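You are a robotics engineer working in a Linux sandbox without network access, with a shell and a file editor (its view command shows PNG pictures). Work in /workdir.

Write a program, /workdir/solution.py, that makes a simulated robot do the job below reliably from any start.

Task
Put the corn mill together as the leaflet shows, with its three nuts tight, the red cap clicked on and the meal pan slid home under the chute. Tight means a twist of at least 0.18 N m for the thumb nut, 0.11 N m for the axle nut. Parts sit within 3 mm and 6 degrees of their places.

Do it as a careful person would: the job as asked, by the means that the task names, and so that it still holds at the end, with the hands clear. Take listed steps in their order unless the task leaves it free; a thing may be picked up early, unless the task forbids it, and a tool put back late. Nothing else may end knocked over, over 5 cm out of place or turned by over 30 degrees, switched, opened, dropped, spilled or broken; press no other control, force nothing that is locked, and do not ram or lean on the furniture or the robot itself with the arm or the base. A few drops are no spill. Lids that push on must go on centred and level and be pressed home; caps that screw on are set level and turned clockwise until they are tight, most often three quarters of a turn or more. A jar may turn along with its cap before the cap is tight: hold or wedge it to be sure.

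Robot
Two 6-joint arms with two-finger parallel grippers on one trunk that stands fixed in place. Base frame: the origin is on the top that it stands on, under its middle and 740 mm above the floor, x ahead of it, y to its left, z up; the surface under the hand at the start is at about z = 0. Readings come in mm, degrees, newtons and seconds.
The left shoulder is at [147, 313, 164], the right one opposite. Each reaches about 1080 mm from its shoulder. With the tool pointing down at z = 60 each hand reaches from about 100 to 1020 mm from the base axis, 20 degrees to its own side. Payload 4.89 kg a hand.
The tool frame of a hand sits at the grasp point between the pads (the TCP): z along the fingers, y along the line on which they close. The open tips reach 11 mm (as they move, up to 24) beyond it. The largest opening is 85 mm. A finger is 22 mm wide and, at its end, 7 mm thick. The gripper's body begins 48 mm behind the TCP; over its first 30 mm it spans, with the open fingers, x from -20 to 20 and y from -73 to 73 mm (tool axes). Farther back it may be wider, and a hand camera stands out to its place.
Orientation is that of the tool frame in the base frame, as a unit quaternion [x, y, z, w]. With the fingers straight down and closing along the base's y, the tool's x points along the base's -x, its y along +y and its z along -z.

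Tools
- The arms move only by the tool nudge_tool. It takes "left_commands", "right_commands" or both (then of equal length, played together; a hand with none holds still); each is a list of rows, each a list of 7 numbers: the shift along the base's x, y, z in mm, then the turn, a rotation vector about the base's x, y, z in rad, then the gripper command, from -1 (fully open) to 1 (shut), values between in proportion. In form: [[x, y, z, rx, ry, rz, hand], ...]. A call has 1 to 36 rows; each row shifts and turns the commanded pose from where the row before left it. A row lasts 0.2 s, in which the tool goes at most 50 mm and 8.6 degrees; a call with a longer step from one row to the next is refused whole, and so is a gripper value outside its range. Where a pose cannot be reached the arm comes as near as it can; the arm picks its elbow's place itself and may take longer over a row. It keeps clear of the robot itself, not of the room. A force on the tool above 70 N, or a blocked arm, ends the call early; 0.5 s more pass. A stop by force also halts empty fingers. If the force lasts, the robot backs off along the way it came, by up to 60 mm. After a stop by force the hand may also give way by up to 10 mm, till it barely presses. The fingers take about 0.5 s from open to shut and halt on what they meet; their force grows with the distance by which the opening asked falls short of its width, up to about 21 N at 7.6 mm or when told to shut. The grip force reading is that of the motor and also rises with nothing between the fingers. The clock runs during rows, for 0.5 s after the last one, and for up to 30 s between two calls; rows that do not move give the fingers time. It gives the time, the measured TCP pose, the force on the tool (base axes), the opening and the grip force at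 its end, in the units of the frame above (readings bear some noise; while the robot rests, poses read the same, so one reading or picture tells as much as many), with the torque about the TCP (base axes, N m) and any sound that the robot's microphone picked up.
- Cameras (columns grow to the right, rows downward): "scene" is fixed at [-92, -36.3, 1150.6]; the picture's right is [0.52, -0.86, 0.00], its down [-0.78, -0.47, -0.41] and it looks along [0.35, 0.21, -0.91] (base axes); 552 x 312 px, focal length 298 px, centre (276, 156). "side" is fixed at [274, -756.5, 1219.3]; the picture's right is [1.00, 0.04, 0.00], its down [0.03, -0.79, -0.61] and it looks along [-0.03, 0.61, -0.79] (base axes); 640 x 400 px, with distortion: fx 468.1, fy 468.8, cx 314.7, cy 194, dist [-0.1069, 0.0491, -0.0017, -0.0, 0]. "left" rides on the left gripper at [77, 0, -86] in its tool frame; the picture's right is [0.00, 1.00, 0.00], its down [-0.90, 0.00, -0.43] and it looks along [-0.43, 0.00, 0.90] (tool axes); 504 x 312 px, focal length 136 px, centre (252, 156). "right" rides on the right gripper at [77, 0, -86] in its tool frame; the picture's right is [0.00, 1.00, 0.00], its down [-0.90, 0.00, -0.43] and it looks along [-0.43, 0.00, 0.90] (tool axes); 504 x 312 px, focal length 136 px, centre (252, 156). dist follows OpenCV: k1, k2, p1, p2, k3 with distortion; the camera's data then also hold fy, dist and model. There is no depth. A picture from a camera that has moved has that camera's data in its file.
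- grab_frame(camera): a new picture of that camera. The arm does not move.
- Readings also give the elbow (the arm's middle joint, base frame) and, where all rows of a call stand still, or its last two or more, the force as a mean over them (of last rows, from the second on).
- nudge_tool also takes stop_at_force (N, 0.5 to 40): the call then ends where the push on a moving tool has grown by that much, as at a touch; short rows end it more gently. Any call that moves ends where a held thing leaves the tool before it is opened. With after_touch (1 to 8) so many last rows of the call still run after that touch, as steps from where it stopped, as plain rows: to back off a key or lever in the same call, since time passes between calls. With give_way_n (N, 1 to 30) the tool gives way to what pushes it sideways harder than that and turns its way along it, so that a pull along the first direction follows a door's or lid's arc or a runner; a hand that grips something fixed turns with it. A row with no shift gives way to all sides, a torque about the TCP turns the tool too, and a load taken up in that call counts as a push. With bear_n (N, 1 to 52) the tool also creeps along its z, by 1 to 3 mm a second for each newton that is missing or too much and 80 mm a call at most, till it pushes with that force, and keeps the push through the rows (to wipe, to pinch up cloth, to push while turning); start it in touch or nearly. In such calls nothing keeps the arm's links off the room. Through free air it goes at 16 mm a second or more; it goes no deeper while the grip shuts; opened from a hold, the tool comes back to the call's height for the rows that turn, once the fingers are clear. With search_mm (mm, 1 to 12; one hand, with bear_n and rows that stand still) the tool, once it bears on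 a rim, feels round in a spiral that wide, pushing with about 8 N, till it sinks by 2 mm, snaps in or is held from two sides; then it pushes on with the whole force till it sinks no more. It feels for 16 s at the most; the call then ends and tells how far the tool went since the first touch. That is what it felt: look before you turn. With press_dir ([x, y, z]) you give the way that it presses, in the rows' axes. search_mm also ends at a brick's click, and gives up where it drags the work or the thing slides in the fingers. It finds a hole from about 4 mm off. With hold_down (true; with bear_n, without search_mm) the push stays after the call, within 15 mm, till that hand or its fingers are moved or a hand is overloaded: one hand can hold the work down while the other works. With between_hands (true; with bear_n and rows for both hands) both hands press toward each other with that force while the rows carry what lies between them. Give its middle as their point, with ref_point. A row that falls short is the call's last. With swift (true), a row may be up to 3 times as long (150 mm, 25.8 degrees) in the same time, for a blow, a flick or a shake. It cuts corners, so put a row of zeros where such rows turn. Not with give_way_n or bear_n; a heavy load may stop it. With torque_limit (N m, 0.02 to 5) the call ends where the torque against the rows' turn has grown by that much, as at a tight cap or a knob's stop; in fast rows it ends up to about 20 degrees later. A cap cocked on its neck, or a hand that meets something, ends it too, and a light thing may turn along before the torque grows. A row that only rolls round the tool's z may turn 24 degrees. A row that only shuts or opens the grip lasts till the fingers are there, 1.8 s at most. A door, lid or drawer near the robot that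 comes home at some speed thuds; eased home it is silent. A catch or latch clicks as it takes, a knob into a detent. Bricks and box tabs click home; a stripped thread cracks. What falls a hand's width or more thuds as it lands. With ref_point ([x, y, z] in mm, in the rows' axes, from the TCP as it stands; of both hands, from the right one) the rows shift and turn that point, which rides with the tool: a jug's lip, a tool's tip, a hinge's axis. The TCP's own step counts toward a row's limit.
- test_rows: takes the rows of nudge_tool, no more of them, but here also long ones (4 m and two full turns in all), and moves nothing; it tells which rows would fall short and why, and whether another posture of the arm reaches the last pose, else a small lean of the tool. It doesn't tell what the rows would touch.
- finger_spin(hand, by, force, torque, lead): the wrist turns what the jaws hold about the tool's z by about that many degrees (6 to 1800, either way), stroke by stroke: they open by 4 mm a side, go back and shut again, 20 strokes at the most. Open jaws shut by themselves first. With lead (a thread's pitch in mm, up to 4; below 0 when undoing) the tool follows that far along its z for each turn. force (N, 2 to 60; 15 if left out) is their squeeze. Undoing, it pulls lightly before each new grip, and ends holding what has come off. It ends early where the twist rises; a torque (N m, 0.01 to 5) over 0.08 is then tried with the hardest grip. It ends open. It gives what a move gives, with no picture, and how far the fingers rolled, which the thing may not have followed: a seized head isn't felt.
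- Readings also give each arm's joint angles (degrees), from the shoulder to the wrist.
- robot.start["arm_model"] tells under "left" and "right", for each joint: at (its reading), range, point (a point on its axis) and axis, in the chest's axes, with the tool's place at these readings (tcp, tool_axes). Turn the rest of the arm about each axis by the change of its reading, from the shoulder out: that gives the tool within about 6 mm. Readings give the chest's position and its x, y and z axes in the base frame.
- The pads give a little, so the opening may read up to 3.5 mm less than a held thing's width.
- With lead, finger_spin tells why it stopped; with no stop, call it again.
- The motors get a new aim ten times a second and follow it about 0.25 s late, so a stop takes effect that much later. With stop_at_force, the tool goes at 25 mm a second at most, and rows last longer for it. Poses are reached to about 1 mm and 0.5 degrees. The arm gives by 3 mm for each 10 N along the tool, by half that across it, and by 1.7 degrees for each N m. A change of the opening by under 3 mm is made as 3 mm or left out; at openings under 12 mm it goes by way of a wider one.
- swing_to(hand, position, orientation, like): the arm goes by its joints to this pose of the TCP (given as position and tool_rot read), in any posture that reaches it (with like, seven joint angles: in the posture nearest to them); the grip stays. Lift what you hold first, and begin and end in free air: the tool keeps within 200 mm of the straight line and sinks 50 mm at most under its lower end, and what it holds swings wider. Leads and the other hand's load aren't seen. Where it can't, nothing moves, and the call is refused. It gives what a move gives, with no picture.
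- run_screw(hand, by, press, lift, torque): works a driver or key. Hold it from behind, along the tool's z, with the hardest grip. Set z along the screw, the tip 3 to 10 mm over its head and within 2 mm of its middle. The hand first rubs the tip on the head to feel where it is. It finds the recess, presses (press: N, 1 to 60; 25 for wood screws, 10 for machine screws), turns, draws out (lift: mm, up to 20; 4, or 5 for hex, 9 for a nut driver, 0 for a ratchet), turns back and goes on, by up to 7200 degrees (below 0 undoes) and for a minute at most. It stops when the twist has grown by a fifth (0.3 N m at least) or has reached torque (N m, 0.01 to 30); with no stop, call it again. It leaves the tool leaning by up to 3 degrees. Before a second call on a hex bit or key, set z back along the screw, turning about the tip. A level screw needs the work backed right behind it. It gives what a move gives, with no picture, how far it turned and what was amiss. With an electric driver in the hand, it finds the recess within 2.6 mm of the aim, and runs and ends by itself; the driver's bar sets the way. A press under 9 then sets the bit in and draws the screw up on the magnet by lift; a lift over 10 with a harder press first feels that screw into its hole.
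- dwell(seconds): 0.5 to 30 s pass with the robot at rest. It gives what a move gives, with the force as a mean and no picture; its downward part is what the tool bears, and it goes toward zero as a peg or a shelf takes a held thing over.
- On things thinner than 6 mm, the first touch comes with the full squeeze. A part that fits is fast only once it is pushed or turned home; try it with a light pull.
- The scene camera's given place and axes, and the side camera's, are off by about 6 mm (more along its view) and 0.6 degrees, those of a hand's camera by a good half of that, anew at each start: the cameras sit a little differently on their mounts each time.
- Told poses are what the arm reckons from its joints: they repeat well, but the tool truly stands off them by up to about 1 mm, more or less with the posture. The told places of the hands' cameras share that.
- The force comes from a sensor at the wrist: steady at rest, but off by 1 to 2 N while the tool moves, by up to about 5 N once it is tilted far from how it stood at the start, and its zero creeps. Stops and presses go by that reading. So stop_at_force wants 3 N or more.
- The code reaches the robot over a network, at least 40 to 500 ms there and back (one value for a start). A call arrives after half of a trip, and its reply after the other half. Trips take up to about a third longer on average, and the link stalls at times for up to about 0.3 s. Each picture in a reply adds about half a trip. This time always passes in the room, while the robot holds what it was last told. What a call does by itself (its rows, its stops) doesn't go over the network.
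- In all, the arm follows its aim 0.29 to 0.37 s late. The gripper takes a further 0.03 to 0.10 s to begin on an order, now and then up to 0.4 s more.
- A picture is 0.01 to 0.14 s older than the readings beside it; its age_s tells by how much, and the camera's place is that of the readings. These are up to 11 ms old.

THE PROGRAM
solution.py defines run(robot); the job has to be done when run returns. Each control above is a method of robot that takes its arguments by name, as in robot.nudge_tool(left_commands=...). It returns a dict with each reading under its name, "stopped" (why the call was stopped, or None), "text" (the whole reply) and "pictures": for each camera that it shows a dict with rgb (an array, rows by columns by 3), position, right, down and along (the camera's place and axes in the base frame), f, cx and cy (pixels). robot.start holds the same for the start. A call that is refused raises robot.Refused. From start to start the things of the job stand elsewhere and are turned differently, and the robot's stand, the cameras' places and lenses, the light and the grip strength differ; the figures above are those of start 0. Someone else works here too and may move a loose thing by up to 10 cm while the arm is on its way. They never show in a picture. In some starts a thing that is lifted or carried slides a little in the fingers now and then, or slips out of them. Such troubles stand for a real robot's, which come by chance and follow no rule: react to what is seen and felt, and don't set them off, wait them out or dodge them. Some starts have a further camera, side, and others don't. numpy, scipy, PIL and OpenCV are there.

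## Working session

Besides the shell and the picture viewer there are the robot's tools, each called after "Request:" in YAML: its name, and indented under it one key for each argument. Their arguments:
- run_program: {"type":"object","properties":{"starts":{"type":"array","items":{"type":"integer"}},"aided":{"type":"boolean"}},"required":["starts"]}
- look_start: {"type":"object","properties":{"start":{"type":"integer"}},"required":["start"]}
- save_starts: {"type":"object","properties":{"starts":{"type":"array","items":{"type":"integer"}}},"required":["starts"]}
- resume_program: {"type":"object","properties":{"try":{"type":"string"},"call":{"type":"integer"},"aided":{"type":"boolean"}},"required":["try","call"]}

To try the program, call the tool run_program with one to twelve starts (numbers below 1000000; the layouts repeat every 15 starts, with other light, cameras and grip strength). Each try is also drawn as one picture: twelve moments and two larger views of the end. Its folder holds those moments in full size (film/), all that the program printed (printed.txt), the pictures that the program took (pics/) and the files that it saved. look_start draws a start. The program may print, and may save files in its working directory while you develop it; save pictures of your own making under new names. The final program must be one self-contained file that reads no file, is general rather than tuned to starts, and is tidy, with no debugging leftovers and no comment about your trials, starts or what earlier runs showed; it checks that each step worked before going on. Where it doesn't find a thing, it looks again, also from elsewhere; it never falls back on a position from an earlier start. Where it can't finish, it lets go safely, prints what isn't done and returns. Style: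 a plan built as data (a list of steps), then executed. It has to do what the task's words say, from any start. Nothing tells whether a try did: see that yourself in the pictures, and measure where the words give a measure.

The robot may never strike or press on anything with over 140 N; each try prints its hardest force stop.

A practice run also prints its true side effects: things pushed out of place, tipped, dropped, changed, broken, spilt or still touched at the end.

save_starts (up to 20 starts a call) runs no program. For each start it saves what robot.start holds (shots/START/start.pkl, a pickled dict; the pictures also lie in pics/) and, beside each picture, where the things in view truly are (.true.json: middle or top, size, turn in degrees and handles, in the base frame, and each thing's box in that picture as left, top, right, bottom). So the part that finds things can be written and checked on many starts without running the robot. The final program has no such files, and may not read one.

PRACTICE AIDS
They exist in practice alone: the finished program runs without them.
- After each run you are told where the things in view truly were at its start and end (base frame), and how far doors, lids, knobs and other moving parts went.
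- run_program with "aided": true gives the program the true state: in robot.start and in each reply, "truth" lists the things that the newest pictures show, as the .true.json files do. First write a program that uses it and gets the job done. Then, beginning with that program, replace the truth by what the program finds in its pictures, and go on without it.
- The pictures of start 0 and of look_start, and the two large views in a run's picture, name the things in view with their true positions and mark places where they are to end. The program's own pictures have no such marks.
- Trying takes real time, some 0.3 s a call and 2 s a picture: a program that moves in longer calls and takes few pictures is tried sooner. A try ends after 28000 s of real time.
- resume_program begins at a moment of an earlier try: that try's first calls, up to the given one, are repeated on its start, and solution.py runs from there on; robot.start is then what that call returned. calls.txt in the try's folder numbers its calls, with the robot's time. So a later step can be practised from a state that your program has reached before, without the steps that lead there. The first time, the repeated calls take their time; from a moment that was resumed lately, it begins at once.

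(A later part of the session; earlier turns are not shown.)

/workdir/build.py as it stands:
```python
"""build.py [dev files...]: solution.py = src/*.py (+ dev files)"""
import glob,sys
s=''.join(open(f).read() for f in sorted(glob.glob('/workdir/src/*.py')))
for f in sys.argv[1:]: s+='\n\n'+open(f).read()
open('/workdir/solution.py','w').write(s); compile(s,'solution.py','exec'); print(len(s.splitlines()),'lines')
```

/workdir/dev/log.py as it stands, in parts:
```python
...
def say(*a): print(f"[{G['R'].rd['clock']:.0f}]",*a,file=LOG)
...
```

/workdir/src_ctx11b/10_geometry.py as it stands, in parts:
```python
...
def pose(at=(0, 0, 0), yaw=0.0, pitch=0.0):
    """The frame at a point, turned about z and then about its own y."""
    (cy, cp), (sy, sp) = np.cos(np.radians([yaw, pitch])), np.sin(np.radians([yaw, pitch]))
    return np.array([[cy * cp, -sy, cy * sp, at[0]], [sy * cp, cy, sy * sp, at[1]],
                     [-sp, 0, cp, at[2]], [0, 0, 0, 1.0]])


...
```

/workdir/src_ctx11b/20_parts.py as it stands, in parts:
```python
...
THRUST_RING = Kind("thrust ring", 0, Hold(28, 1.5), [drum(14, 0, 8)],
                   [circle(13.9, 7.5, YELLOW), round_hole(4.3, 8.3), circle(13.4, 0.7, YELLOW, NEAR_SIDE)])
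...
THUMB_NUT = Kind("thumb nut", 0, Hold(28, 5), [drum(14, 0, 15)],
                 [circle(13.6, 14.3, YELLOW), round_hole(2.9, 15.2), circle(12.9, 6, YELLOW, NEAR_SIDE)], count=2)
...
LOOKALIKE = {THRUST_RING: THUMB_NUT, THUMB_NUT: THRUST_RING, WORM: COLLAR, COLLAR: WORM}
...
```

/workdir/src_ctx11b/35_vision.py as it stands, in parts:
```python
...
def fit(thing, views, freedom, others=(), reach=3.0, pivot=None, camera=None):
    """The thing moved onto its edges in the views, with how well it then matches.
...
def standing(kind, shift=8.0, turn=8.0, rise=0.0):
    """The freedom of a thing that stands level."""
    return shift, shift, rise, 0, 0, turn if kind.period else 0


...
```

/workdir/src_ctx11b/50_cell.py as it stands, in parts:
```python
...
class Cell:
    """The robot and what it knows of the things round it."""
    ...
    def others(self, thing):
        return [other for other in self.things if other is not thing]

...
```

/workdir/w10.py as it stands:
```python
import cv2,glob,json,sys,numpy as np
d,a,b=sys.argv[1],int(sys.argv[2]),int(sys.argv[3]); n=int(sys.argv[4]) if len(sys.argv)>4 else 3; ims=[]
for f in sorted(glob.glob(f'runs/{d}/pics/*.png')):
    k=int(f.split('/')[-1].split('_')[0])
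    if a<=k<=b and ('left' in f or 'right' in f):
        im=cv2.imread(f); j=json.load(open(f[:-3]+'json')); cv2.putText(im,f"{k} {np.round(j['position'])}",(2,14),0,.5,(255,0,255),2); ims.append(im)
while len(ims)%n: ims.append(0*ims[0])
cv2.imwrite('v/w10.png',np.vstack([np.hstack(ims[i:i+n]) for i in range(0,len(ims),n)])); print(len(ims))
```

Request:
run_program:
  starts: [154,155,156,157,158,159,160,161,162,163,164,165]
  aided: false

```text
start 154: the program ran to its end; ended at 1183 s after 577 calls; force stops 0; side effects: none; picture: runs/037_start154/film.png
truly, at the start (base frame, mm): thrust ring middle [480.0, 17.0, 4.0], turned -143.0 degrees; square drive sleeve middle [381.0, 364.0, 50.0], turned 155.0 degrees; cone burr middle [96.0, 250.0, 12.0], turned 165.0 degrees; feed worm middle [381.0, 208.0, 19.0], turned -122.0 degrees; burr ring middle [172.0, 547.0, 6.0], turned -174.0 degrees; corn hopper middle [442.0, -308.0, 28.0], turned -109.0 degrees; stud spacer middle [280.0, 233.0, 4.0], turned -26.0 degrees; stud spacer middle [415.0, -89.0, 4.0], turned 42.0 degrees; spacing collar middle [326.0, 305.0, 8.0], turned -73.0 degrees; mill crank middle [502.0, 408.0, 29.0], turned 38.0 degrees; crank grip middle [252.0, -121.0, 20.0], turned 177.0 degrees; meal pan middle [331.0, -90.0, 16.0], turned -133.0 degrees; thumb nut middle [453.0, 253.0, 8.0], turned -52.0 degrees; thumb nut middle [145.0, -338.0, 8.0], turned 39.0 degrees; grip cap middle [460.0, -47.0, 7.0], turned -19.0 degrees; axle nut middle [421.0, 22.0, 10.0], turned 108.0 degrees
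truly, at the end (base frame, mm): thrust ring middle [310.0, 80.0, 67.0], turned -129.0 degrees; square drive sleeve middle [309.0, 80.0, 121.0], turned 90.0 degrees; cone burr middle [310.0, 80.0, 86.0], turned 180.0 degrees; feed worm middle [310.0, 80.0, 117.0], turned -90.0 degrees; burr ring middle [309.0, 80.0, 86.0], turned -90.0 degrees; corn hopper middle [310.0, 79.0, 120.0], turned 90.0 degrees; stud spacer middle [310.0, -8.0, 101.0], turned -12.0 degrees; stud spacer middle [310.0, 168.0, 101.0], turned 56.0 degrees; spacing collar middle [309.0, 80.0, 144.0], turned 90.0 degrees; mill crank middle [326.0, 80.0, 181.0], turned 0.0 degrees; crank grip middle [409.0, 80.0, 182.0], turned -163.0 degrees; meal pan middle [237.0, 80.0, 26.0], turned -90.0 degrees; thumb nut middle [310.0, 168.0, 112.0], turned 172.0 degrees; thumb nut middle [310.0, -8.0, 112.0], turned 81.0 degrees; grip cap middle [409.0, 80.0, 209.0], turned -5.0 degrees; axle nut middle [310.0, 80.0, 183.0], turned 120.0 degrees
burr ring: the left arm did not arrive: stopped in row 16 (left hand): the held thing left the tool; the commanded pose is now the measured one
crank grip: the crank grip did not come up with the hand

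start 155: the program ran to its end; ended at 1064 s after 550 calls; force stops 0; side effects: none; picture: runs/037_start155/film.png
truly, at the start (base frame, mm): thrust ring middle [443.0, 100.0, 4.0], turned 95.0 degrees; square drive sleeve middle [106.0, 49.0, 50.0], turned -101.0 degrees; cone burr middle [378.0, 135.0, 12.0], turned 24.0 degrees; feed worm middle [531.0, 235.0, 19.0], turned -11.0 degrees; burr ring middle [362.0, 240.0, 6.0], turned -1.0 degrees; corn hopper middle [428.0, -421.0, 28.0], turned -110.0 degrees; stud spacer middle [222.0, -159.0, 4.0], turned -109.0 degrees; stud spacer middle [506.0, -97.0, 4.0], turned 112.0 degrees; spacing collar middle [163.0, 328.0, 8.0], turned -37.0 degrees; mill crank middle [298.0, 409.0, 29.0], turned 156.0 degrees; crank grip middle [284.0, -167.0, 20.0], turned -38.0 degrees; meal pan middle [262.0, -403.0, 16.0], turned -34.0 degrees; thumb nut middle [148.0, 116.0, 8.0], turned 117.0 degrees; thumb nut middle [82.0, -157.0, 8.0], turned -60.0 degrees; grip cap middle [330.0, -213.0, 7.0], turned 161.0 degrees; axle nut middle [121.0, -8.0, 10.0], turned -30.0 degrees
truly, at the end (base frame, mm): thrust ring middle [309.0, -20.0, 67.0], turned 75.0 degrees; square drive sleeve middle [310.0, -20.0, 121.0], turned -90.0 degrees; feed worm middle [309.0, -20.0, 117.0], turned -91.0 degrees; burr ring middle [311.0, -21.0, 86.0], turned -90.0 degrees; corn hopper middle [309.0, -21.0, 120.0], turned 90.0 degrees; stud spacer middle [310.0, -108.0, 101.0], turned -63.0 degrees; stud spacer middle [311.0, 67.0, 101.0], turned 172.0 degrees; spacing collar middle [309.0, -20.0, 144.0], turned -90.0 degrees; mill crank middle [327.0, -20.0, 181.0], turned -1.0 degrees; crank grip middle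 [409.0, -23.0, 182.0], turned -48.0 degrees; meal pan middle [237.0, -19.0, 26.0], turned 90.0 degrees; thumb nut middle [310.0, 68.0, 112.0], turned 26.0 degrees; thumb nut middle [310.0, -108.0, 112.0], turned -82.0 degrees; grip cap middle [410.0, -22.0, 209.0], turned 157.0 degrees; axle nut middle [310.0, -20.0, 183.0], turned -61.0 degrees; cactus middle [660.0, 800.0, 81.0], turned -50.0 degrees

start 156: the program ran to its end; ended at 1049 s after 524 calls; force stops 0; side effects: none; picture: runs/037_start156/film.png
truly, at the start (base frame, mm): thrust ring middle [415.0, 114.0, 4.0], turned -153.0 degrees; square drive sleeve middle [437.0, 223.0, 50.0], turned -107.0 degrees; cone burr middle [89.0, 181.0, 12.0], turned 97.0 degrees; feed worm middle [149.0, 290.0, 19.0], turned -174.0 degrees; burr ring middle [325.0, 327.0, 6.0], turned -86.0 degrees; corn hopper middle [387.0, -380.0, 28.0], turned 92.0 degrees; stud spacer middle [29.0, -176.0, 4.0], turned -3.0 degrees; stud spacer middle [466.0, -39.0, 4.0], turned 138.0 degrees; spacing collar middle [469.0, 136.0, 8.0], turned -106.0 degrees; mill crank middle [535.0, 330.0, 29.0], turned 60.0 degrees; crank grip middle [280.0, -261.0, 20.0], turned 42.0 degrees; meal pan middle [177.0, -498.0, 16.0], turned 49.0 degrees; thumb nut middle [60.0, -299.0, 8.0], turned -138.0 degrees; thumb nut middle [372.0, -199.0, 8.0], turned -67.0 degrees; grip cap middle [470.0, -157.0, 7.0], turned 164.0 degrees; axle nut middle [260.0, -139.0, 10.0], turned 82.0 degrees
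truly, at the end (base frame, mm): thrust ring middle [309.0, -20.0, 67.0], turned 175.0 degrees; square drive sleeve middle [309.0, -20.0, 121.0], turned -178.0 degrees; cone burr middle [309.0, -20.0, 86.0], turned 92.0 degrees; feed worm middle [310.0, -20.0, 117.0], turned -178.0 degrees; burr ring middle [310.0, -20.0, 86.0], turned 90.0 degrees; corn hopper middle [309.0, -20.0, 120.0], turned -90.0 degrees; stud spacer middle [310.0, -107.0, 101.0], turned 26.0 degrees; spacing collar middle [309.0, -20.0, 144.0], turned -90.0 degrees; mill crank middle [326.0, -20.0, 181.0], turned 0.0 degrees; crank grip middle [409.0, -20.0, 182.0], turned 73.0 degrees; meal pan middle [237.0, -20.0, 26.0], turned -90.0 degrees; thumb nut middle [310.0, -108.0, 112.0], turned -107.0 degrees; thumb nut middle [310.0, 68.0, 112.0], turned -131.0 degrees; grip cap middle [409.0, -20.0, 209.0], turned 162.0 degrees; axle nut middle [310.0, -20.0, 183.0], turned 99.0 degrees; cactus middle [660.0, 800.0, 81.0], turned -50.0 degrees

start 157: the program ran to its end; ended at 367 s after 158 calls; force stops 0; side effects: none; picture: runs/037_start157/film.png
truly, at the start (base frame, mm): thrust ring middle [313.0, 11.0, 4.0], turned 72.0 degrees; square drive sleeve middle [202.0, -264.0, 50.0], turned -13.0 degrees; cone burr middle [101.0, 235.0, 12.0], turned 109.0 degrees; feed worm middle [225.0, 203.0, 19.0], turned 47.0 degrees; burr ring middle [334.0, 192.0, 6.0], turned -89.0 degrees; corn hopper middle [407.0, -373.0, 28.0], turned 157.0 degrees; stud spacer middle [308.0, -243.0, 4.0], turned 39.0 degrees; stud spacer middle [487.0, -108.0, 4.0], turned 122.0 degrees; spacing collar middle [202.0, 78.0, 8.0], turned -164.0 degrees; mill crank middle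 [482.0, 228.0, 29.0], turned -106.0 degrees; crank grip middle [442.0, -24.0, 20.0], turned 178.0 degrees; meal pan middle [322.0, -514.0, 16.0], turned -8.0 degrees; thumb nut middle [176.0, -328.0, 8.0], turned -41.0 degrees; thumb nut middle [169.0, -400.0, 8.0], turned -102.0 degrees; grip cap middle [400.0, -124.0, 7.0], turned -21.0 degrees; axle nut middle [133.0, -9.0, 10.0], turned -101.0 degrees
truly, at the end (base frame, mm): thrust ring middle [313.0, 11.0, 4.0], turned 72.0 degrees; square drive sleeve middle [202.0, -264.0, 50.0], turned -13.0 degrees; cone burr middle [101.0, 235.0, 12.0], turned 109.0 degrees; feed worm middle [225.0, 203.0, 19.0], turned 47.0 degrees; burr ring middle [334.0, 192.0, 6.0], turned -89.0 degrees; corn hopper middle [407.0, -373.0, 28.0], turned 157.0 degrees; stud spacer middle [308.0, -243.0, 4.0], turned 39.0 degrees; stud spacer middle [487.0, -108.0, 4.0], turned 122.0 degrees; spacing collar middle [202.0, 78.0, 8.0], turned -164.0 degrees; mill crank middle [482.0, 228.0, 29.0], turned -106.0 degrees; crank grip middle [442.0, -24.0, 20.0], turned 178.0 degrees; meal pan middle [237.0, -120.0, 26.0], turned 89.0 degrees; thumb nut middle [176.0, -328.0, 8.0], turned -41.0 degrees; thumb nut middle [169.0, -400.0, 8.0], turned -102.0 degrees; grip cap middle [400.0, -124.0, 7.0], turned -21.0 degrees; axle nut middle [133.0, -9.0, 10.0], turned -101.0 degrees
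thrust ring: that is a thumb nut
thrust ring: that is a thumb nut
thrust ring: the thrust ring is no longer where it was
thrust ring: that is a thumb nut
thrust ring: that is a thumb nut
thrust ring: that is a thumb nut
thrust ring: that is a thumb nut
thrust ring: that is a thumb nut
thrust ring: that is a thumb nut
thrust ring: that is a thumb nut
Not done: thrust ring, square drive sleeve, cone burr, feed worm, burr ring, corn hopper, stud spacer, stud spacer, thumb nut, thumb nut, spacing collar, mill crank, axle nut, crank grip, grip cap (the thrust ring could not be fitted)

start 158: the program ran to its end; ended at 1059 s after 501 calls; force stops 0; side effects: none; picture: runs/037_start158/film.png
truly, at the start (base frame, mm): thrust ring middle [328.0, 237.0, 4.0], turned -96.0 degrees; square drive sleeve middle [269.0, -57.0, 50.0], turned -103.0 degrees; cone burr middle [438.0, 208.0, 12.0], turned -118.0 degrees; feed worm middle [332.0, 597.0, 19.0], turned 103.0 degrees; burr ring middle [266.0, 407.0, 6.0], turned -27.0 degrees; corn hopper middle [368.0, -359.0, 28.0], turned -179.0 degrees; stud spacer middle [422.0, -109.0, 4.0], turned 127.0 degrees; stud spacer middle [140.0, 1.0, 4.0], turned -125.0 degrees; spacing collar middle [212.0, 230.0, 8.0], turned -172.0 degrees; mill crank middle [556.0, 405.0, 29.0], turned -134.0 degrees; crank grip middle [344.0, -48.0, 20.0], turned 74.0 degrees; meal pan middle [150.0, -264.0, 16.0], turned 49.0 degrees; thumb nut middle [146.0, 80.0, 8.0], turned -118.0 degrees; thumb nut middle [350.0, -152.0, 8.0], turned 137.0 degrees; grip cap middle [25.0, -107.0, 7.0], turned 135.0 degrees; axle nut middle [467.0, -18.0, 10.0], turned -79.0 degrees
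truly, at the end (base frame, mm): thrust ring middle [310.0, 80.0, 67.0], turned -70.0 degrees; square drive sleeve middle [310.0, 80.0, 121.0], turned -90.0 degrees; cone burr middle [310.0, 80.0, 86.0], turned -177.0 degrees; feed worm middle [310.0, 80.0, 117.0], turned 1.0 degrees; burr ring middle [310.0, 79.0, 86.0], turned -90.0 degrees; corn hopper middle [310.0, 79.0, 120.0], turned 90.0 degrees; stud spacer middle [310.0, 167.0, 101.0], turned 157.0 degrees; stud spacer middle [310.0, -9.0, 101.0], turned -140.0 degrees; spacing collar middle [310.0, 80.0, 144.0], turned -180.0 degrees; mill crank middle [326.0, 79.0, 181.0], turned 0.0 degrees; crank grip middle [409.0, 80.0, 182.0], turned 89.0 degrees; meal pan middle [237.0, 80.0, 26.0], turned 90.0 degrees; thumb nut middle [310.0, 168.0, 112.0], turned 149.0 degrees; thumb nut middle [310.0, -8.0, 112.0], turned 135.0 degrees; grip cap middle [409.0, 80.0, 209.0], turned 106.0 degrees; axle nut middle [310.0, 80.0, 183.0], turned -77.0 degrees

start 159: the program ran to its end; ended at 1404 s after 615 calls; force stops 0; side effects: none; picture: runs/037_start159/film.png
truly, at the start (base frame, mm): thrust ring middle [421.0, -90.0, 4.0], turned 55.0 degrees; square drive sleeve middle [477.0, -177.0, 50.0], turned -157.0 degrees; cone burr middle [155.0, 338.0, 12.0], turned -103.0 degrees; feed worm middle [185.0, 55.0, 19.0], turned -164.0 degrees; burr ring middle [331.0, 202.0, 6.0], turned -84.0 degrees; corn hopper middle [390.0, -370.0, 28.0], turned -93.0 degrees; stud spacer middle [139.0, -100.0, 4.0], turned -15.0 degrees; stud spacer middle [228.0, -560.0, 4.0], turned -15.0 degrees; spacing collar middle [444.0, 79.0, 8.0], turned 56.0 degrees; mill crank middle [497.0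, 269.0, 29.0], turned -68.0 degrees; crank grip middle [229.0, -375.0, 20.0], turned -12.0 degrees; meal pan middle [491.0, -289.0, 16.0], turned -4.0 degrees; thumb nut middle [415.0, -22.0, 8.0], turned -135.0 degrees; thumb nut middle [192.0, -215.0, 8.0], turned 139.0 degrees; grip cap middle [163.0, -396.0, 7.0], turned 115.0 degrees; axle nut middle [288.0, -324.0, 10.0], turned 43.0 degrees
truly, at the end (base frame, mm): thrust ring middle [310.0, -70.0, 67.0], turned 67.0 degrees; square drive sleeve middle [310.0, -70.0, 121.0], turned -89.0 degrees; cone burr middle [310.0, -70.0, 86.0], turned -89.0 degrees; feed worm middle [309.0, -70.0, 117.0], turned -178.0 degrees; burr ring middle [311.0, -71.0, 86.0], turned -90.0 degrees; corn hopper middle [310.0, -71.0, 120.0], turned 90.0 degrees; stud spacer middle [311.0, 17.0, 101.0], turned -30.0 degrees; spacing collar middle [309.0, -70.0, 144.0], turned 1.0 degrees; mill crank middle [326.0, -70.0, 181.0], turned 0.0 degrees; crank grip middle [409.0, -70.0, 182.0], turned 15.0 degrees; meal pan middle [237.0, -69.0, 26.0], turned 90.0 degrees; thumb nut middle [310.0, 18.0, 112.0], turned 102.0 degrees; thumb nut middle [310.0, -158.0, 112.0], turned 151.0 degrees; grip cap middle [410.0, -71.0, 209.0], turned 142.0 degrees; axle nut middle [310.0, -70.0, 183.0], turned 57.0 degrees; cactus middle [660.0, 750.0, 81.0], turned -50.0 degrees
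meal pan: the pan does not slide home
stud spacer: the stud spacer was not gripped
thumb nut: the thumb nut did not come up with the hand

start 160: the program ran to its end; ended at 1074 s after 525 calls; force stops 0; side effects: none; picture: runs/037_start160/film.png
truly, at the start (base frame, mm): thrust ring middle [359.0, 154.0, 4.0], turned -168.0 degrees; square drive sleeve middle [336.0, 375.0, 50.0], turned 148.0 degrees; cone burr middle [259.0, 158.0, 12.0], turned -77.0 degrees; feed worm middle [516.0, 357.0, 19.0], turned 141.0 degrees; burr ring middle [59.0, 220.0, 6.0], turned -66.0 degrees; corn hopper middle [406.0, -329.0, 28.0], turned -15.0 degrees; stud spacer middle [430.0, 29.0, 4.0], turned 72.0 degrees; stud spacer middle [315.0, -154.0, 4.0], turned -94.0 degrees; spacing collar middle [128.0, -21.0, 8.0], turned 52.0 degrees; mill crank middle [472.0, 171.0, 29.0], turned 82.0 degrees; crank grip middle [383.0, -210.0, 20.0], turned 174.0 degrees; meal pan middle [205.0, -237.0, 16.0], turned -91.0 degrees; thumb nut middle [409.0, -91.0, 8.0], turned -136.0 degrees; thumb nut middle [324.0, -447.0, 8.0], turned -152.0 degrees; grip cap middle [209.0, -356.0, 7.0], turned -12.0 degrees; axle nut middle [256.0, -142.0, 10.0], turned -55.0 degrees
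truly, at the end (base frame, mm): thrust ring middle [309.0, -20.0, 67.0], turned -169.0 degrees; square drive sleeve middle [310.0, -20.0, 121.0], turned 90.0 degrees; cone burr middle [310.0, -20.0, 86.0], turned -90.0 degrees; feed worm middle [310.0, -20.0, 117.0], turned 90.0 degrees; burr ring middle [310.0, -21.0, 86.0], turned -90.0 degrees; corn hopper middle [310.0, -20.0, 120.0], turned 90.0 degrees; stud spacer middle [310.0, 68.0, 101.0], turned 71.0 degrees; stud spacer middle [311.0, -108.0, 101.0], turned -109.0 degrees; spacing collar middle [309.0, -20.0, 144.0], turned -1.0 degrees; mill crank middle [326.0, -20.0, 181.0], turned 0.0 degrees; crank grip middle [409.0, -20.0, 182.0], turned -165.0 degrees; meal pan middle [237.0, -20.0, 26.0], turned 90.0 degrees; thumb nut middle [310.0, 68.0, 112.0], turned 161.0 degrees; thumb nut middle [310.0, -108.0, 112.0], turned -107.0 degrees; grip cap middle [409.0, -21.0, 209.0], turned -27.0 degrees; axle nut middle [310.0, -20.0, 183.0], turned -42.0 degrees
mill crank: the mill crank did not come up with the hand

start 161: the program ran to its end; ended at 748 s after 280 calls; force stops 0; side effects: none; picture: runs/037_start161/film.png
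truly, at the start (base frame, mm): thrust ring middle [120.0, 42.0, 4.0], turned 175.0 degrees; square drive sleeve middle [444.0, 106.0, 50.0], turned -129.0 degrees; cone burr middle [276.0, 108.0, 12.0], turned -166.0 degrees; feed worm middle [308.0, 485.0, 19.0], turned 14.0 degrees; burr ring middle [322.0, 271.0, 6.0], turned -83.0 degrees; corn hopper middle [448.0, -380.0, 28.0], turned 127.0 degrees; stud spacer middle [156.0, -124.0, 4.0], turned -80.0 degrees; stud spacer middle [184.0, 42.0, 4.0], turned -86.0 degrees; spacing collar middle [204.0, 201.0, 8.0], turned -5.0 degrees; mill crank middle [507.0, 351.0, 29.0], turned 84.0 degrees; crank grip middle [78.0, -82.0, 20.0], turned 56.0 degrees; meal pan middle [38.0, -181.0, 16.0], turned -129.0 degrees; thumb nut middle [451.0, 17.0, 8.0], turned -109.0 degrees; thumb nut middle [288.0, -469.0, 8.0], turned 58.0 degrees; grip cap middle [253.0, -168.0, 7.0], turned 52.0 degrees; axle nut middle [389.0, -223.0, 10.0], turned -145.0 degrees
truly, at the end (base frame, mm): thrust ring middle [309.0, -20.0, 67.0], turned -103.0 degrees; square drive sleeve middle [310.0, -20.0, 121.0], turned -178.0 degrees; cone burr middle [310.0, -20.0, 86.0], turned -178.0 degrees; feed worm middle [477.0, -260.0, 18.0], turned -139.0 degrees; burr ring middle [322.0, 271.0, 6.0], turned -83.0 degrees; corn hopper middle [448.0, -380.0, 28.0], turned 128.0 degrees; stud spacer middle [156.0, -124.0, 4.0], turned -80.0 degrees; stud spacer middle [184.0, 42.0, 4.0], turned -86.0 degrees; spacing collar middle [204.0, 201.0, 8.0], turned -5.0 degrees; mill crank middle [507.0, 351.0, 29.0], turned 84.0 degrees; crank grip middle [78.0, -82.0, 20.0], turned 56.0 degrees; meal pan middle [237.0, -20.0, 26.0], turned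 90.0 degrees; thumb nut middle [453.0, 18.0, 8.0], turned -109.0 degrees; thumb nut middle [288.0, -469.0, 8.0], turned 58.0 degrees; grip cap middle [253.0, -168.0, 7.0], turned 52.0 degrees; axle nut middle [389.0, -223.0, 10.0], turned -145.0 degrees
meal pan: the meal pan did not come up with the hand
feed worm: the left arm did not arrive: stopped in row 19 (left hand): the held thing left the tool; the commanded pose is now the measured one
Not done: feed worm, burr ring, corn hopper, stud spacer, stud spacer, thumb nut, thumb nut, spacing collar, mill crank, axle nut, crank grip, grip cap (the feed worm cannot be reached)

start 162: the program ran to its end; ended at 1498 s after 683 calls; force stops 0; side effects: none; picture: runs/037_start162/film.png
truly, at the start (base frame, mm): thrust ring middle [349.0, 78.0, 4.0], turned -129.0 degrees; square drive sleeve middle [123.0, -162.0, 50.0], turned -2.0 degrees; cone burr middle [274.0, 73.0, 12.0], turned 80.0 degrees; feed worm middle [417.0, 201.0, 19.0], turned 54.0 degrees; burr ring middle [81.0, 221.0, 6.0], turned -78.0 degrees; corn hopper middle [390.0, -454.0, 28.0], turned -141.0 degrees; stud spacer middle [468.0, -134.0, 4.0], turned 135.0 degrees; stud spacer middle [382.0, -297.0, 4.0], turned -62.0 degrees; spacing collar middle [420.0, -19.0, 8.0], turned -120.0 degrees; mill crank middle [378.0, 307.0, 29.0], turned 3.0 degrees; crank grip middle [143.0, -586.0, 20.0], turned 18.0 degrees; meal pan middle [186.0, -441.0, 16.0], turned 72.0 degrees; thumb nut middle [448.0, -210.0, 8.0], turned -5.0 degrees; thumb nut middle [172.0, 0.0, 8.0], turned -9.0 degrees; grip cap middle [227.0, -346.0, 7.0], turned 115.0 degrees; axle nut middle [418.0, 71.0, 10.0], turned -153.0 degrees
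truly, at the end (base frame, mm): thrust ring middle [310.0, -120.0, 67.0], turned -157.0 degrees; square drive sleeve middle [309.0, -120.0, 121.0], turned -1.0 degrees; cone burr middle [309.0, -120.0, 86.0], turned 91.0 degrees; feed worm middle [309.0, -120.0, 117.0], turned 0.0 degrees; burr ring middle [310.0, -121.0, 86.0], turned -90.0 degrees; corn hopper middle [311.0, -120.0, 120.0], turned -90.0 degrees; stud spacer middle [310.0, -33.0, 101.0], turned 150.0 degrees; stud spacer middle [310.0, -208.0, 101.0], turned -32.0 degrees; spacing collar middle [309.0, -120.0, 144.0], turned -91.0 degrees; mill crank middle [326.0, -120.0, 181.0], turned -1.0 degrees; crank grip middle [409.0, -121.0, 181.0], turned 92.0 degrees; meal pan middle [237.0, -120.0, 26.0], turned 90.0 degrees; thumb nut middle [310.0, -32.0, 112.0], turned -59.0 degrees; thumb nut middle [310.0, -208.0, 112.0], turned -46.0 degrees; grip cap middle [409.0, -121.0, 209.0], turned 112.0 degrees; axle nut middle [310.0, -120.0, 183.0], turned -167.0 degrees
meal pan: the pan does not slide home
burr ring: the burr ring did not come up with the hand
corn hopper: the corn hopper did not come up with the hand
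mill crank: the mill crank did not come up with the hand
crank grip: the crank grip has slid down the fingers

start 163: the program ran to its end; ended at 1086 s after 504 calls; force stops 0; side effects: none; picture: runs/037_start163/film.png
truly, at the start (base frame, mm): thrust ring middle [159.0, 6.0, 4.0], turned -155.0 degrees; square drive sleeve middle [150.0, 112.0, 50.0], turned 104.0 degrees; cone burr middle [554.0, 317.0, 12.0], turned -49.0 degrees; feed worm middle [121.0, 264.0, 19.0], turned 7.0 degrees; burr ring middle [342.0, 270.0, 6.0], turned -94.0 degrees; corn hopper middle [439.0, -397.0, 28.0], turned -105.0 degrees; stud spacer middle [210.0, -199.0, 4.0], turned 22.0 degrees; stud spacer middle [289.0, 114.0, 4.0], turned -18.0 degrees; spacing collar middle [367.0, 473.0, 8.0], turned -131.0 degrees; mill crank middle [477.0, 308.0, 29.0], turned -88.0 degrees; crank grip middle [183.0, -310.0, 20.0], turned -131.0 degrees; meal pan middle [56.0, -205.0, 16.0], turned -83.0 degrees; thumb nut middle [452.0, 24.0, 8.0], turned -1.0 degrees; thumb nut middle [405.0, -58.0, 8.0], turned 157.0 degrees; grip cap middle [404.0, -161.0, 7.0], turned -76.0 degrees; axle nut middle [368.0, 107.0, 10.0], turned 14.0 degrees
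truly, at the end (base frame, mm): thrust ring middle [310.0, -20.0, 67.0], turned -109.0 degrees; square drive sleeve middle [309.0, -20.0, 121.0], turned 92.0 degrees; cone burr middle [310.0, -20.0, 86.0], turned -88.0 degrees; feed worm middle [310.0, -20.0, 117.0], turned 2.0 degrees; burr ring middle [310.0, -21.0, 86.0], turned -90.0 degrees; corn hopper middle [310.0, -20.0, 120.0], turned 90.0 degrees; stud spacer middle [310.0, 68.0, 101.0], turned 36.0 degrees; stud spacer middle [311.0, -108.0, 101.0], turned -62.0 degrees; spacing collar middle [309.0, -20.0, 144.0], turned -180.0 degrees; mill crank middle [326.0, -20.0, 181.0], turned 0.0 degrees; crank grip middle [409.0, -20.0, 182.0], turned -105.0 degrees; meal pan middle [237.0, -20.0, 26.0], turned 90.0 degrees; thumb nut middle [310.0, 68.0, 112.0], turned -64.0 degrees; thumb nut middle [310.0, -108.0, 112.0], turned 93.0 degrees; grip cap middle [409.0, -20.0, 209.0], turned -33.0 degrees; axle nut middle [310.0, -20.0, 183.0], turned -1.0 degrees
meal pan: the meal pan was not gripped

start 164: the program ran to its end; ended at 941 s after 495 calls; force stops 0; side effects: none; picture: runs/037_start164/film.png
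truly, at the start (base frame, mm): thrust ring middle [144.0, -22.0, 4.0], turned 157.0 degrees; square drive sleeve middle [445.0, 110.0, 50.0], turned 84.0 degrees; cone burr middle [444.0, 17.0, 12.0], turned 25.0 degrees; feed worm middle [449.0, 203.0, 19.0], turned -36.0 degrees; burr ring middle [253.0, 133.0, 6.0], turned 3.0 degrees; corn hopper middle [482.0, -406.0, 28.0], turned 17.0 degrees; stud spacer middle [134.0, -104.0, 4.0], turned 95.0 degrees; stud spacer middle [242.0, -206.0, 4.0], turned 164.0 degrees; spacing collar middle [106.0, 172.0, 8.0], turned 72.0 degrees; mill crank middle [491.0, 302.0, 29.0], turned 172.0 degrees; crank grip middle [277.0, -338.0, 20.0], turned -119.0 degrees; meal pan middle [302.0, -534.0, 16.0], turned -153.0 degrees; thumb nut middle [392.0, -230.0, 8.0], turned 7.0 degrees; thumb nut middle [428.0, -134.0, 8.0], turned 136.0 degrees; grip cap middle [192.0, -336.0, 7.0], turned -129.0 degrees; axle nut middle [155.0, -149.0, 10.0], turned -176.0 degrees
truly, at the end (base frame, mm): thrust ring middle [310.0, -70.0, 67.0], turned 130.0 degrees; square drive sleeve middle [309.0, -70.0, 121.0], turned 89.0 degrees; cone burr middle [309.0, -70.0, 86.0], turned 0.0 degrees; feed worm middle [309.0, -70.0, 117.0], turned -93.0 degrees; burr ring middle [309.0, -69.0, 86.0], turned -90.0 degrees; corn hopper middle [310.0, -69.0, 120.0], turned 90.0 degrees; stud spacer middle [310.0, 19.0, 101.0], turned 81.0 degrees; stud spacer middle [311.0, -158.0, 101.0], turned 89.0 degrees; spacing collar middle [309.0, -70.0, 144.0], turned -2.0 degrees; mill crank middle [326.0, -70.0, 181.0], turned -1.0 degrees; crank grip middle [409.0, -71.0, 182.0], turned -104.0 degrees; meal pan middle [237.0, -69.0, 26.0],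 turned -90.0 degrees; thumb nut middle [310.0, -158.0, 112.0], turned -48.0 degrees; thumb nut middle [310.0, 18.0, 112.0], turned 93.0 degrees; grip cap middle [409.0, -71.0, 209.0], turned -97.0 degrees; axle nut middle [310.0, -70.0, 183.0], turned -179.0 degrees

start 165: the program ran to its end; ended at 1183 s after 612 calls; force stops 0; side effects: none; picture: runs/037_start165/film.png
truly, at the start (base frame, mm): thrust ring middle [404.0, 208.0, 4.0], turned 159.0 degrees; square drive sleeve middle [405.0, 29.0, 50.0], turned -20.0 degrees; feed worm middle [92.0, 226.0, 19.0], turned -26.0 degrees; burr ring middle [253.0, 459.0, 6.0], turned -106.0 degrees; corn hopper middle [494.0, -139.0, 28.0], turned -166.0 degrees; stud spacer middle [99.0, 91.0, 4.0], turned -108.0 degrees; stud spacer middle [183.0, 0.0, 4.0], turned 69.0 degrees; spacing collar middle [191.0, 292.0, 8.0], turned -46.0 degrees; mill crank middle [442.0, 479.0, 29.0], turned 18.0 degrees; crank grip middle [78.0, -215.0, 20.0], turned -32.0 degrees; meal pan middle [280.0, -275.0, 16.0], turned 132.0 degrees; thumb nut middle [264.0, 299.0, 8.0], turned -78.0 degrees; thumb nut middle [169.0, -255.0, 8.0], turned -39.0 degrees; axle nut middle [367.0, 115.0, 10.0], turned 155.0 degrees; leaflet middle [570.0, 202.0, 133.0], turned -87.0 degrees
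truly, at the end (base frame, mm): thrust ring middle [260.0, 130.0, 67.0], turned 172.0 degrees; feed worm middle [259.0, 130.0, 117.0], turned 0.0 degrees; burr ring middle [260.0, 129.0, 86.0], turned -90.0 degrees; corn hopper middle [260.0, 130.0, 119.0], turned -90.0 degrees; stud spacer middle [260.0, 217.0, 101.0], turned -52.0 degrees; spacing collar middle [260.0, 129.0, 144.0], turned -90.0 degrees; mill crank middle [276.0, 130.0, 181.0], turned 0.0 degrees; crank grip middle [359.0, 130.0, 182.0], turned 16.0 degrees; meal pan middle [187.0, 129.0, 26.0], turned 90.0 degrees; thumb nut middle [260.0, 218.0, 112.0], turned -157.0 degrees; thumb nut middle [260.0, 42.0, 112.0], turned 2.0 degrees; grip cap middle [359.0, 130.0, 209.0], turned 71.0 degrees; axle nut middle [260.0, 130.0, 183.0], turned 124.0 degrees; succulent middle [620.0, -630.0, 53.0], turned -90.0 degrees
cone burr: the cone burr did not come up with the hand
cone burr: the left arm did not arrive: stopped in row 11 (left hand): the held thing left the tool; the commanded pose is now the measured one
stud spacer: the stud spacer was not gripped
```

View /workdir/runs/037_start161/film.png

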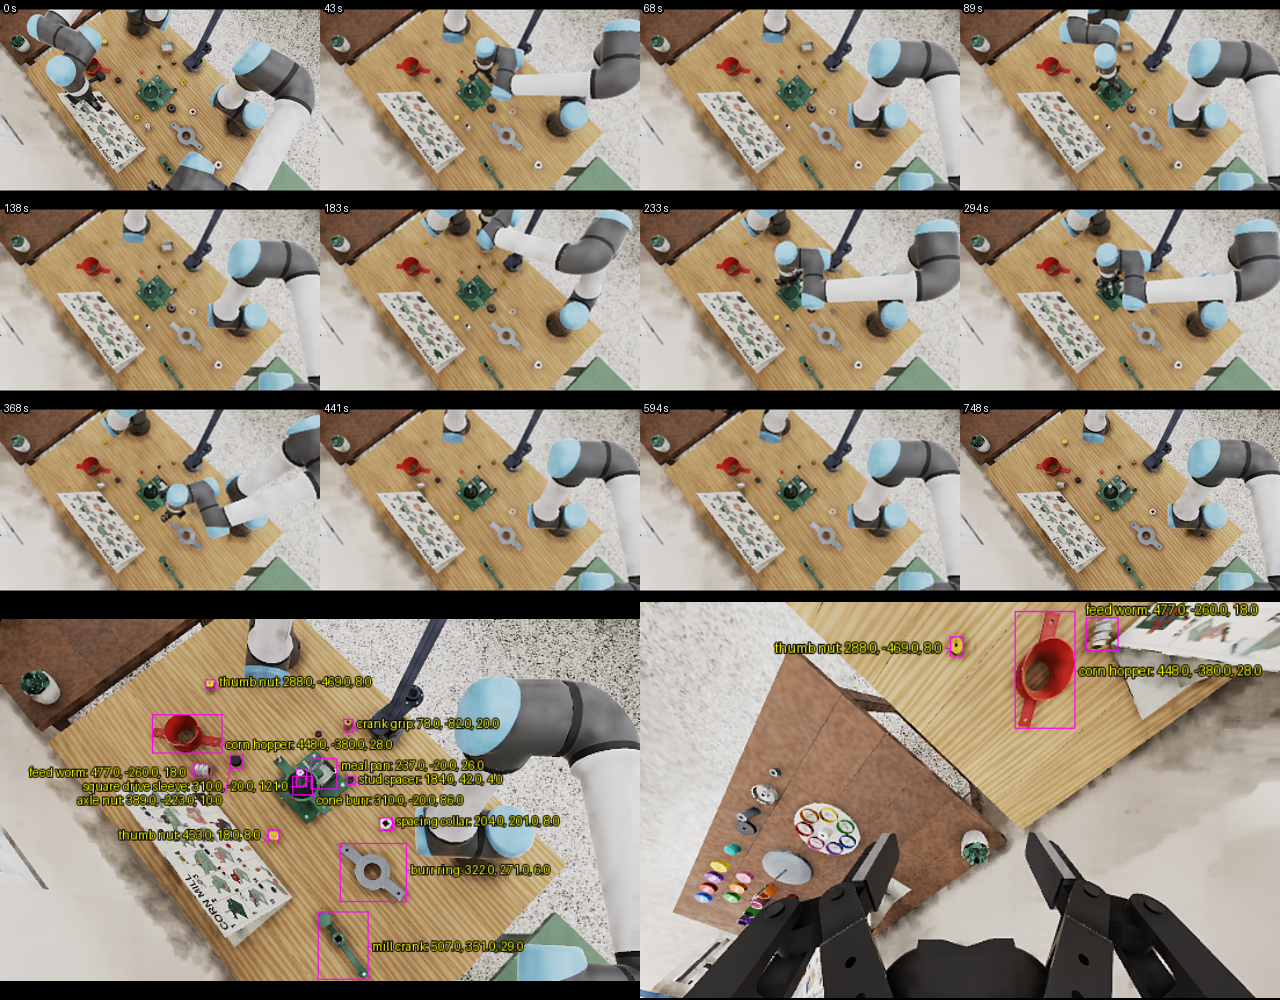

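```bash
cd /workdir; cut -c1-330 m2.txt | grep -v "stage [a-z ]* True'\]$" | grep -v "\[\]$" | head -20; wc -l m2.txt; grep -c "Not done" m2.txt; ls runs/037_start157/pics | grep png | tail -32 | tr '\n' ' '; python w10.py 037_start157 105 200 4
```

```text
7 11 16 sim 88 cpu 10 ['stage square drive sleeve False', 'Not done: square drive sleeve, cone burr, feed worm, burr ring, corn hopper, stud spacer, stud spacer, thumb nut, thumb nut, spacing collar, mill crank, axle nut, crank grip, grip cap (the square drive sleeve cannot be reached)']
60 m2.txt
1
046_right.png 049_right.png 052_right.png 054_right.png 057_right.png 059_right.png 062_right.png 067_right.png 071_right.png 074_right.png 077_right.png 091_right.png 094_right.png 103_left.png 106_left.png 112_left.png 116_left.png 118_left.png 123_left.png 126_left.png 133_left.png 137_left.png 142_left.png 146_left.png 152_left.png 155_left.png 161_left.png 164_left.png 172_right.png 175_right.png 183_left.png 186_left.png 20
```

View /workdir/v/w10.png

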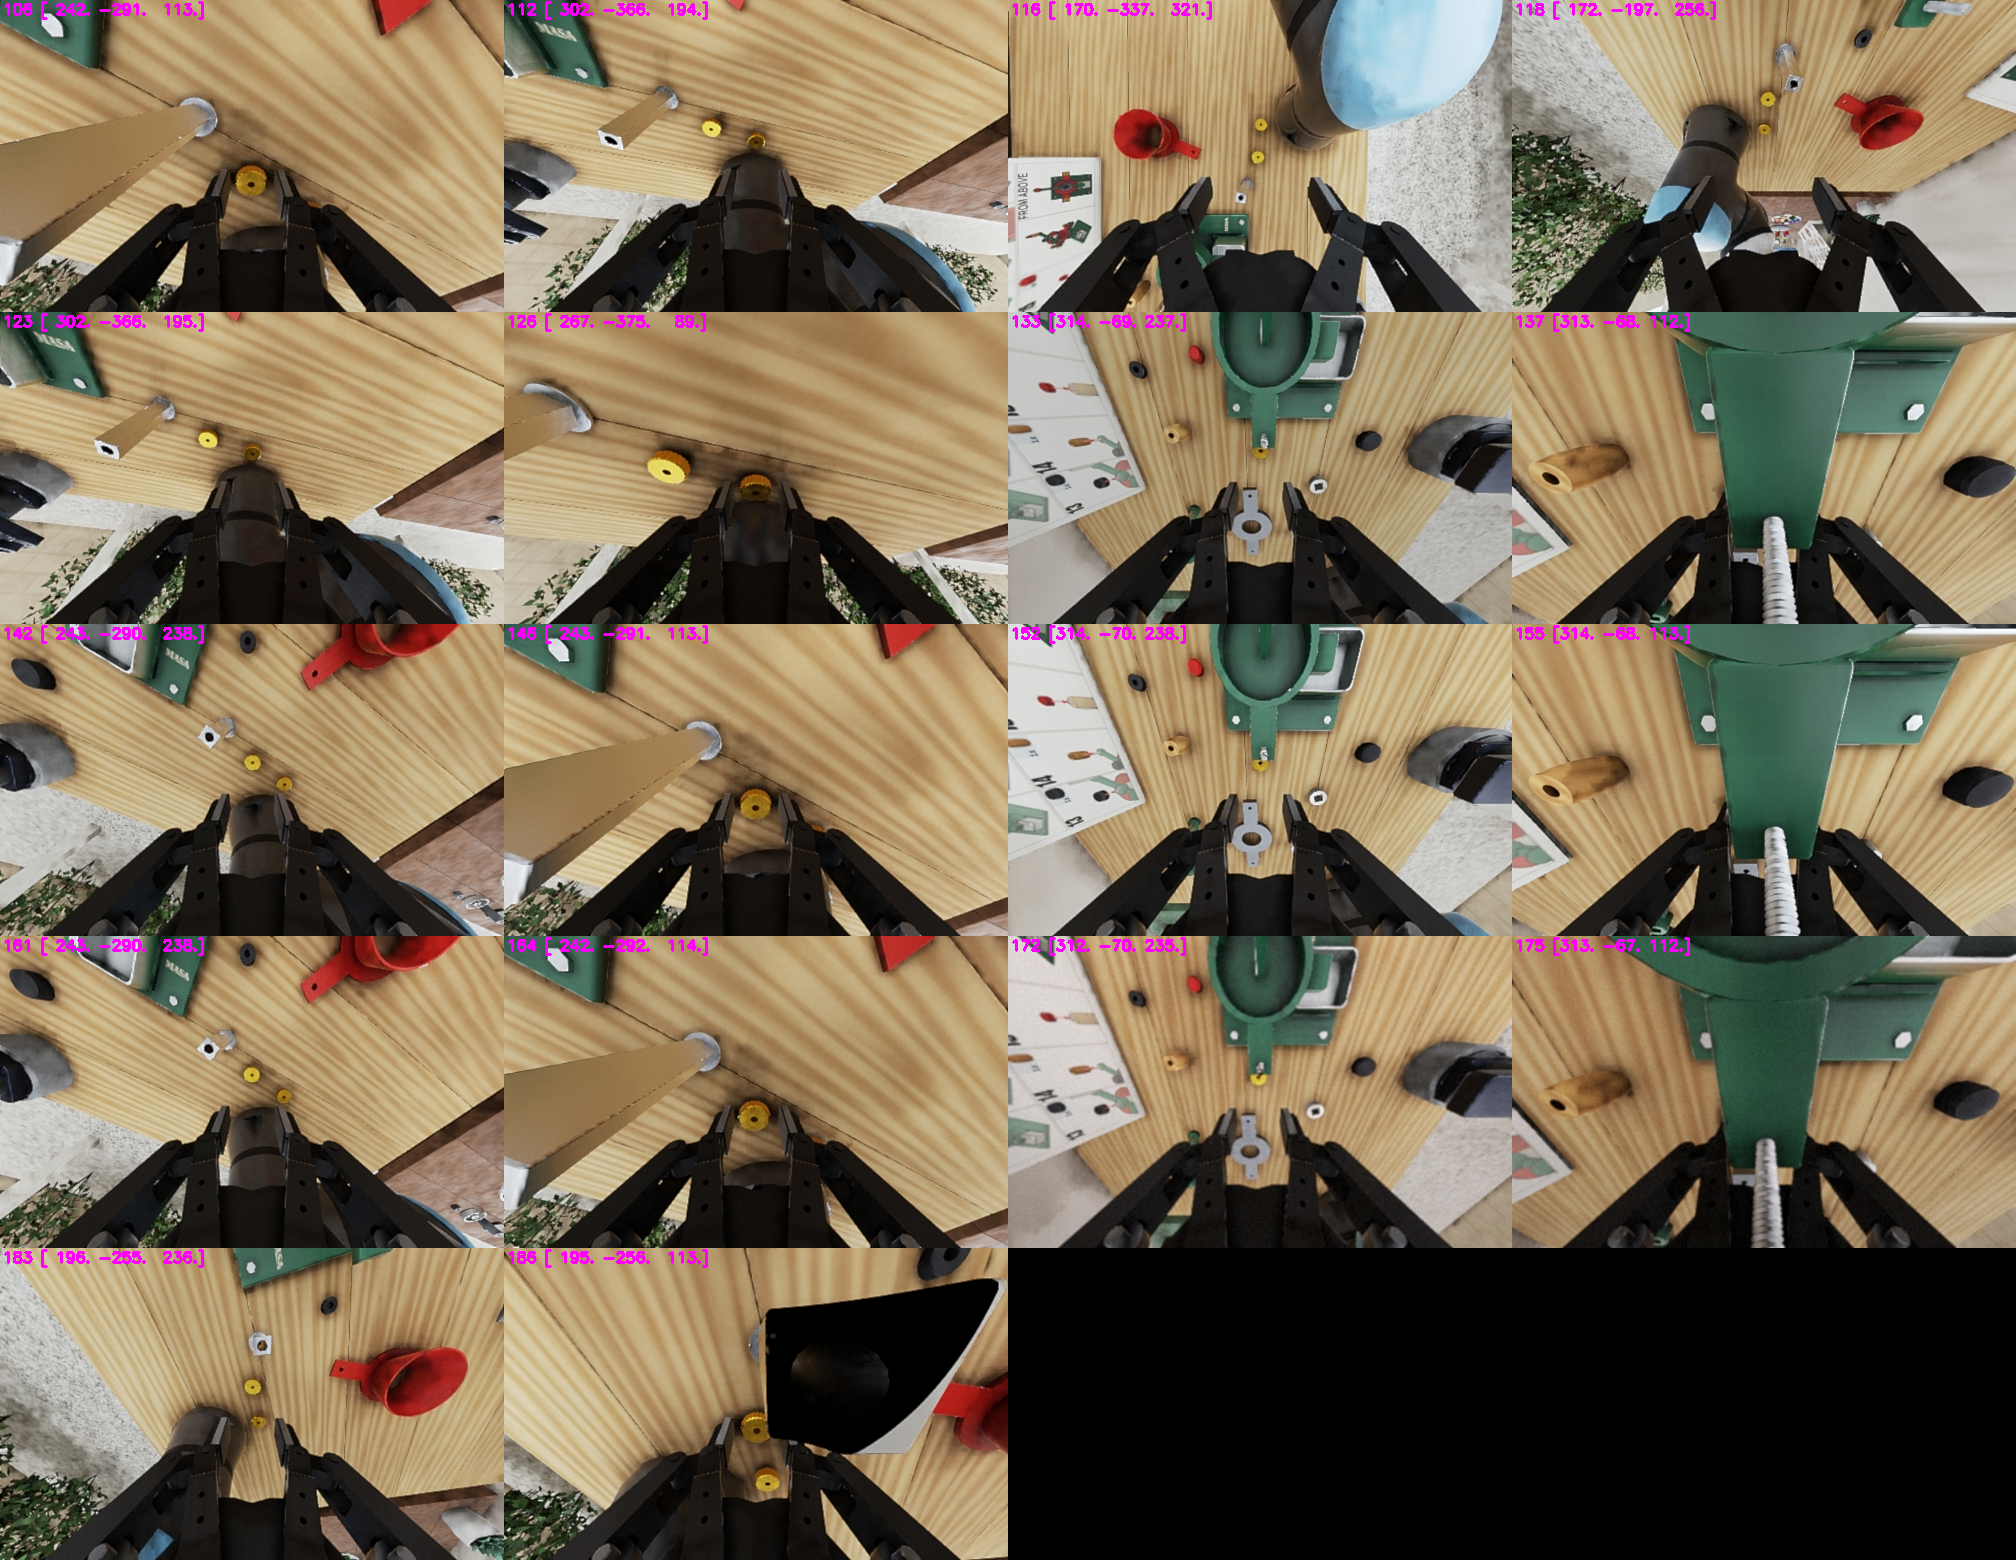

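```bash
cd /workdir && cat > dev/x9.py <<'EOF'
_ta=tell_apart
def tell_apart(cell,thing,seen,views):
    rival=fit(replace(thing,kind=LOOKALIKE[thing.kind]),views,standing(thing.kind,rise=0.5),cell.others(thing))
    say('  APART',thing.kind.name,thing.pose[:2,3].round(),'own %.2f rival %.2f'%(seen.match,rival.match),'v',G['R'].n,[(t.kind.name,t.pose[:2,3].round(),round(t.match,2)) for t in cell.loose if t.kind in(THUMB_NUT,THRUST_RING)])
    return _ta(cell,thing,seen,views)
_prep9=Cell.prepare
def prepare9(self):
    _prep9(self)
    say('loose',[(t.kind.name,t.pose[:2,3].round(),round(t.match,2)) for t in self.loose])
Cell.prepare=prepare9
PLAN=PLAN[:2]
EOF
python build.py dev/rec.py dev/log.py dev/x9.py
```

```text
2186 lines
```

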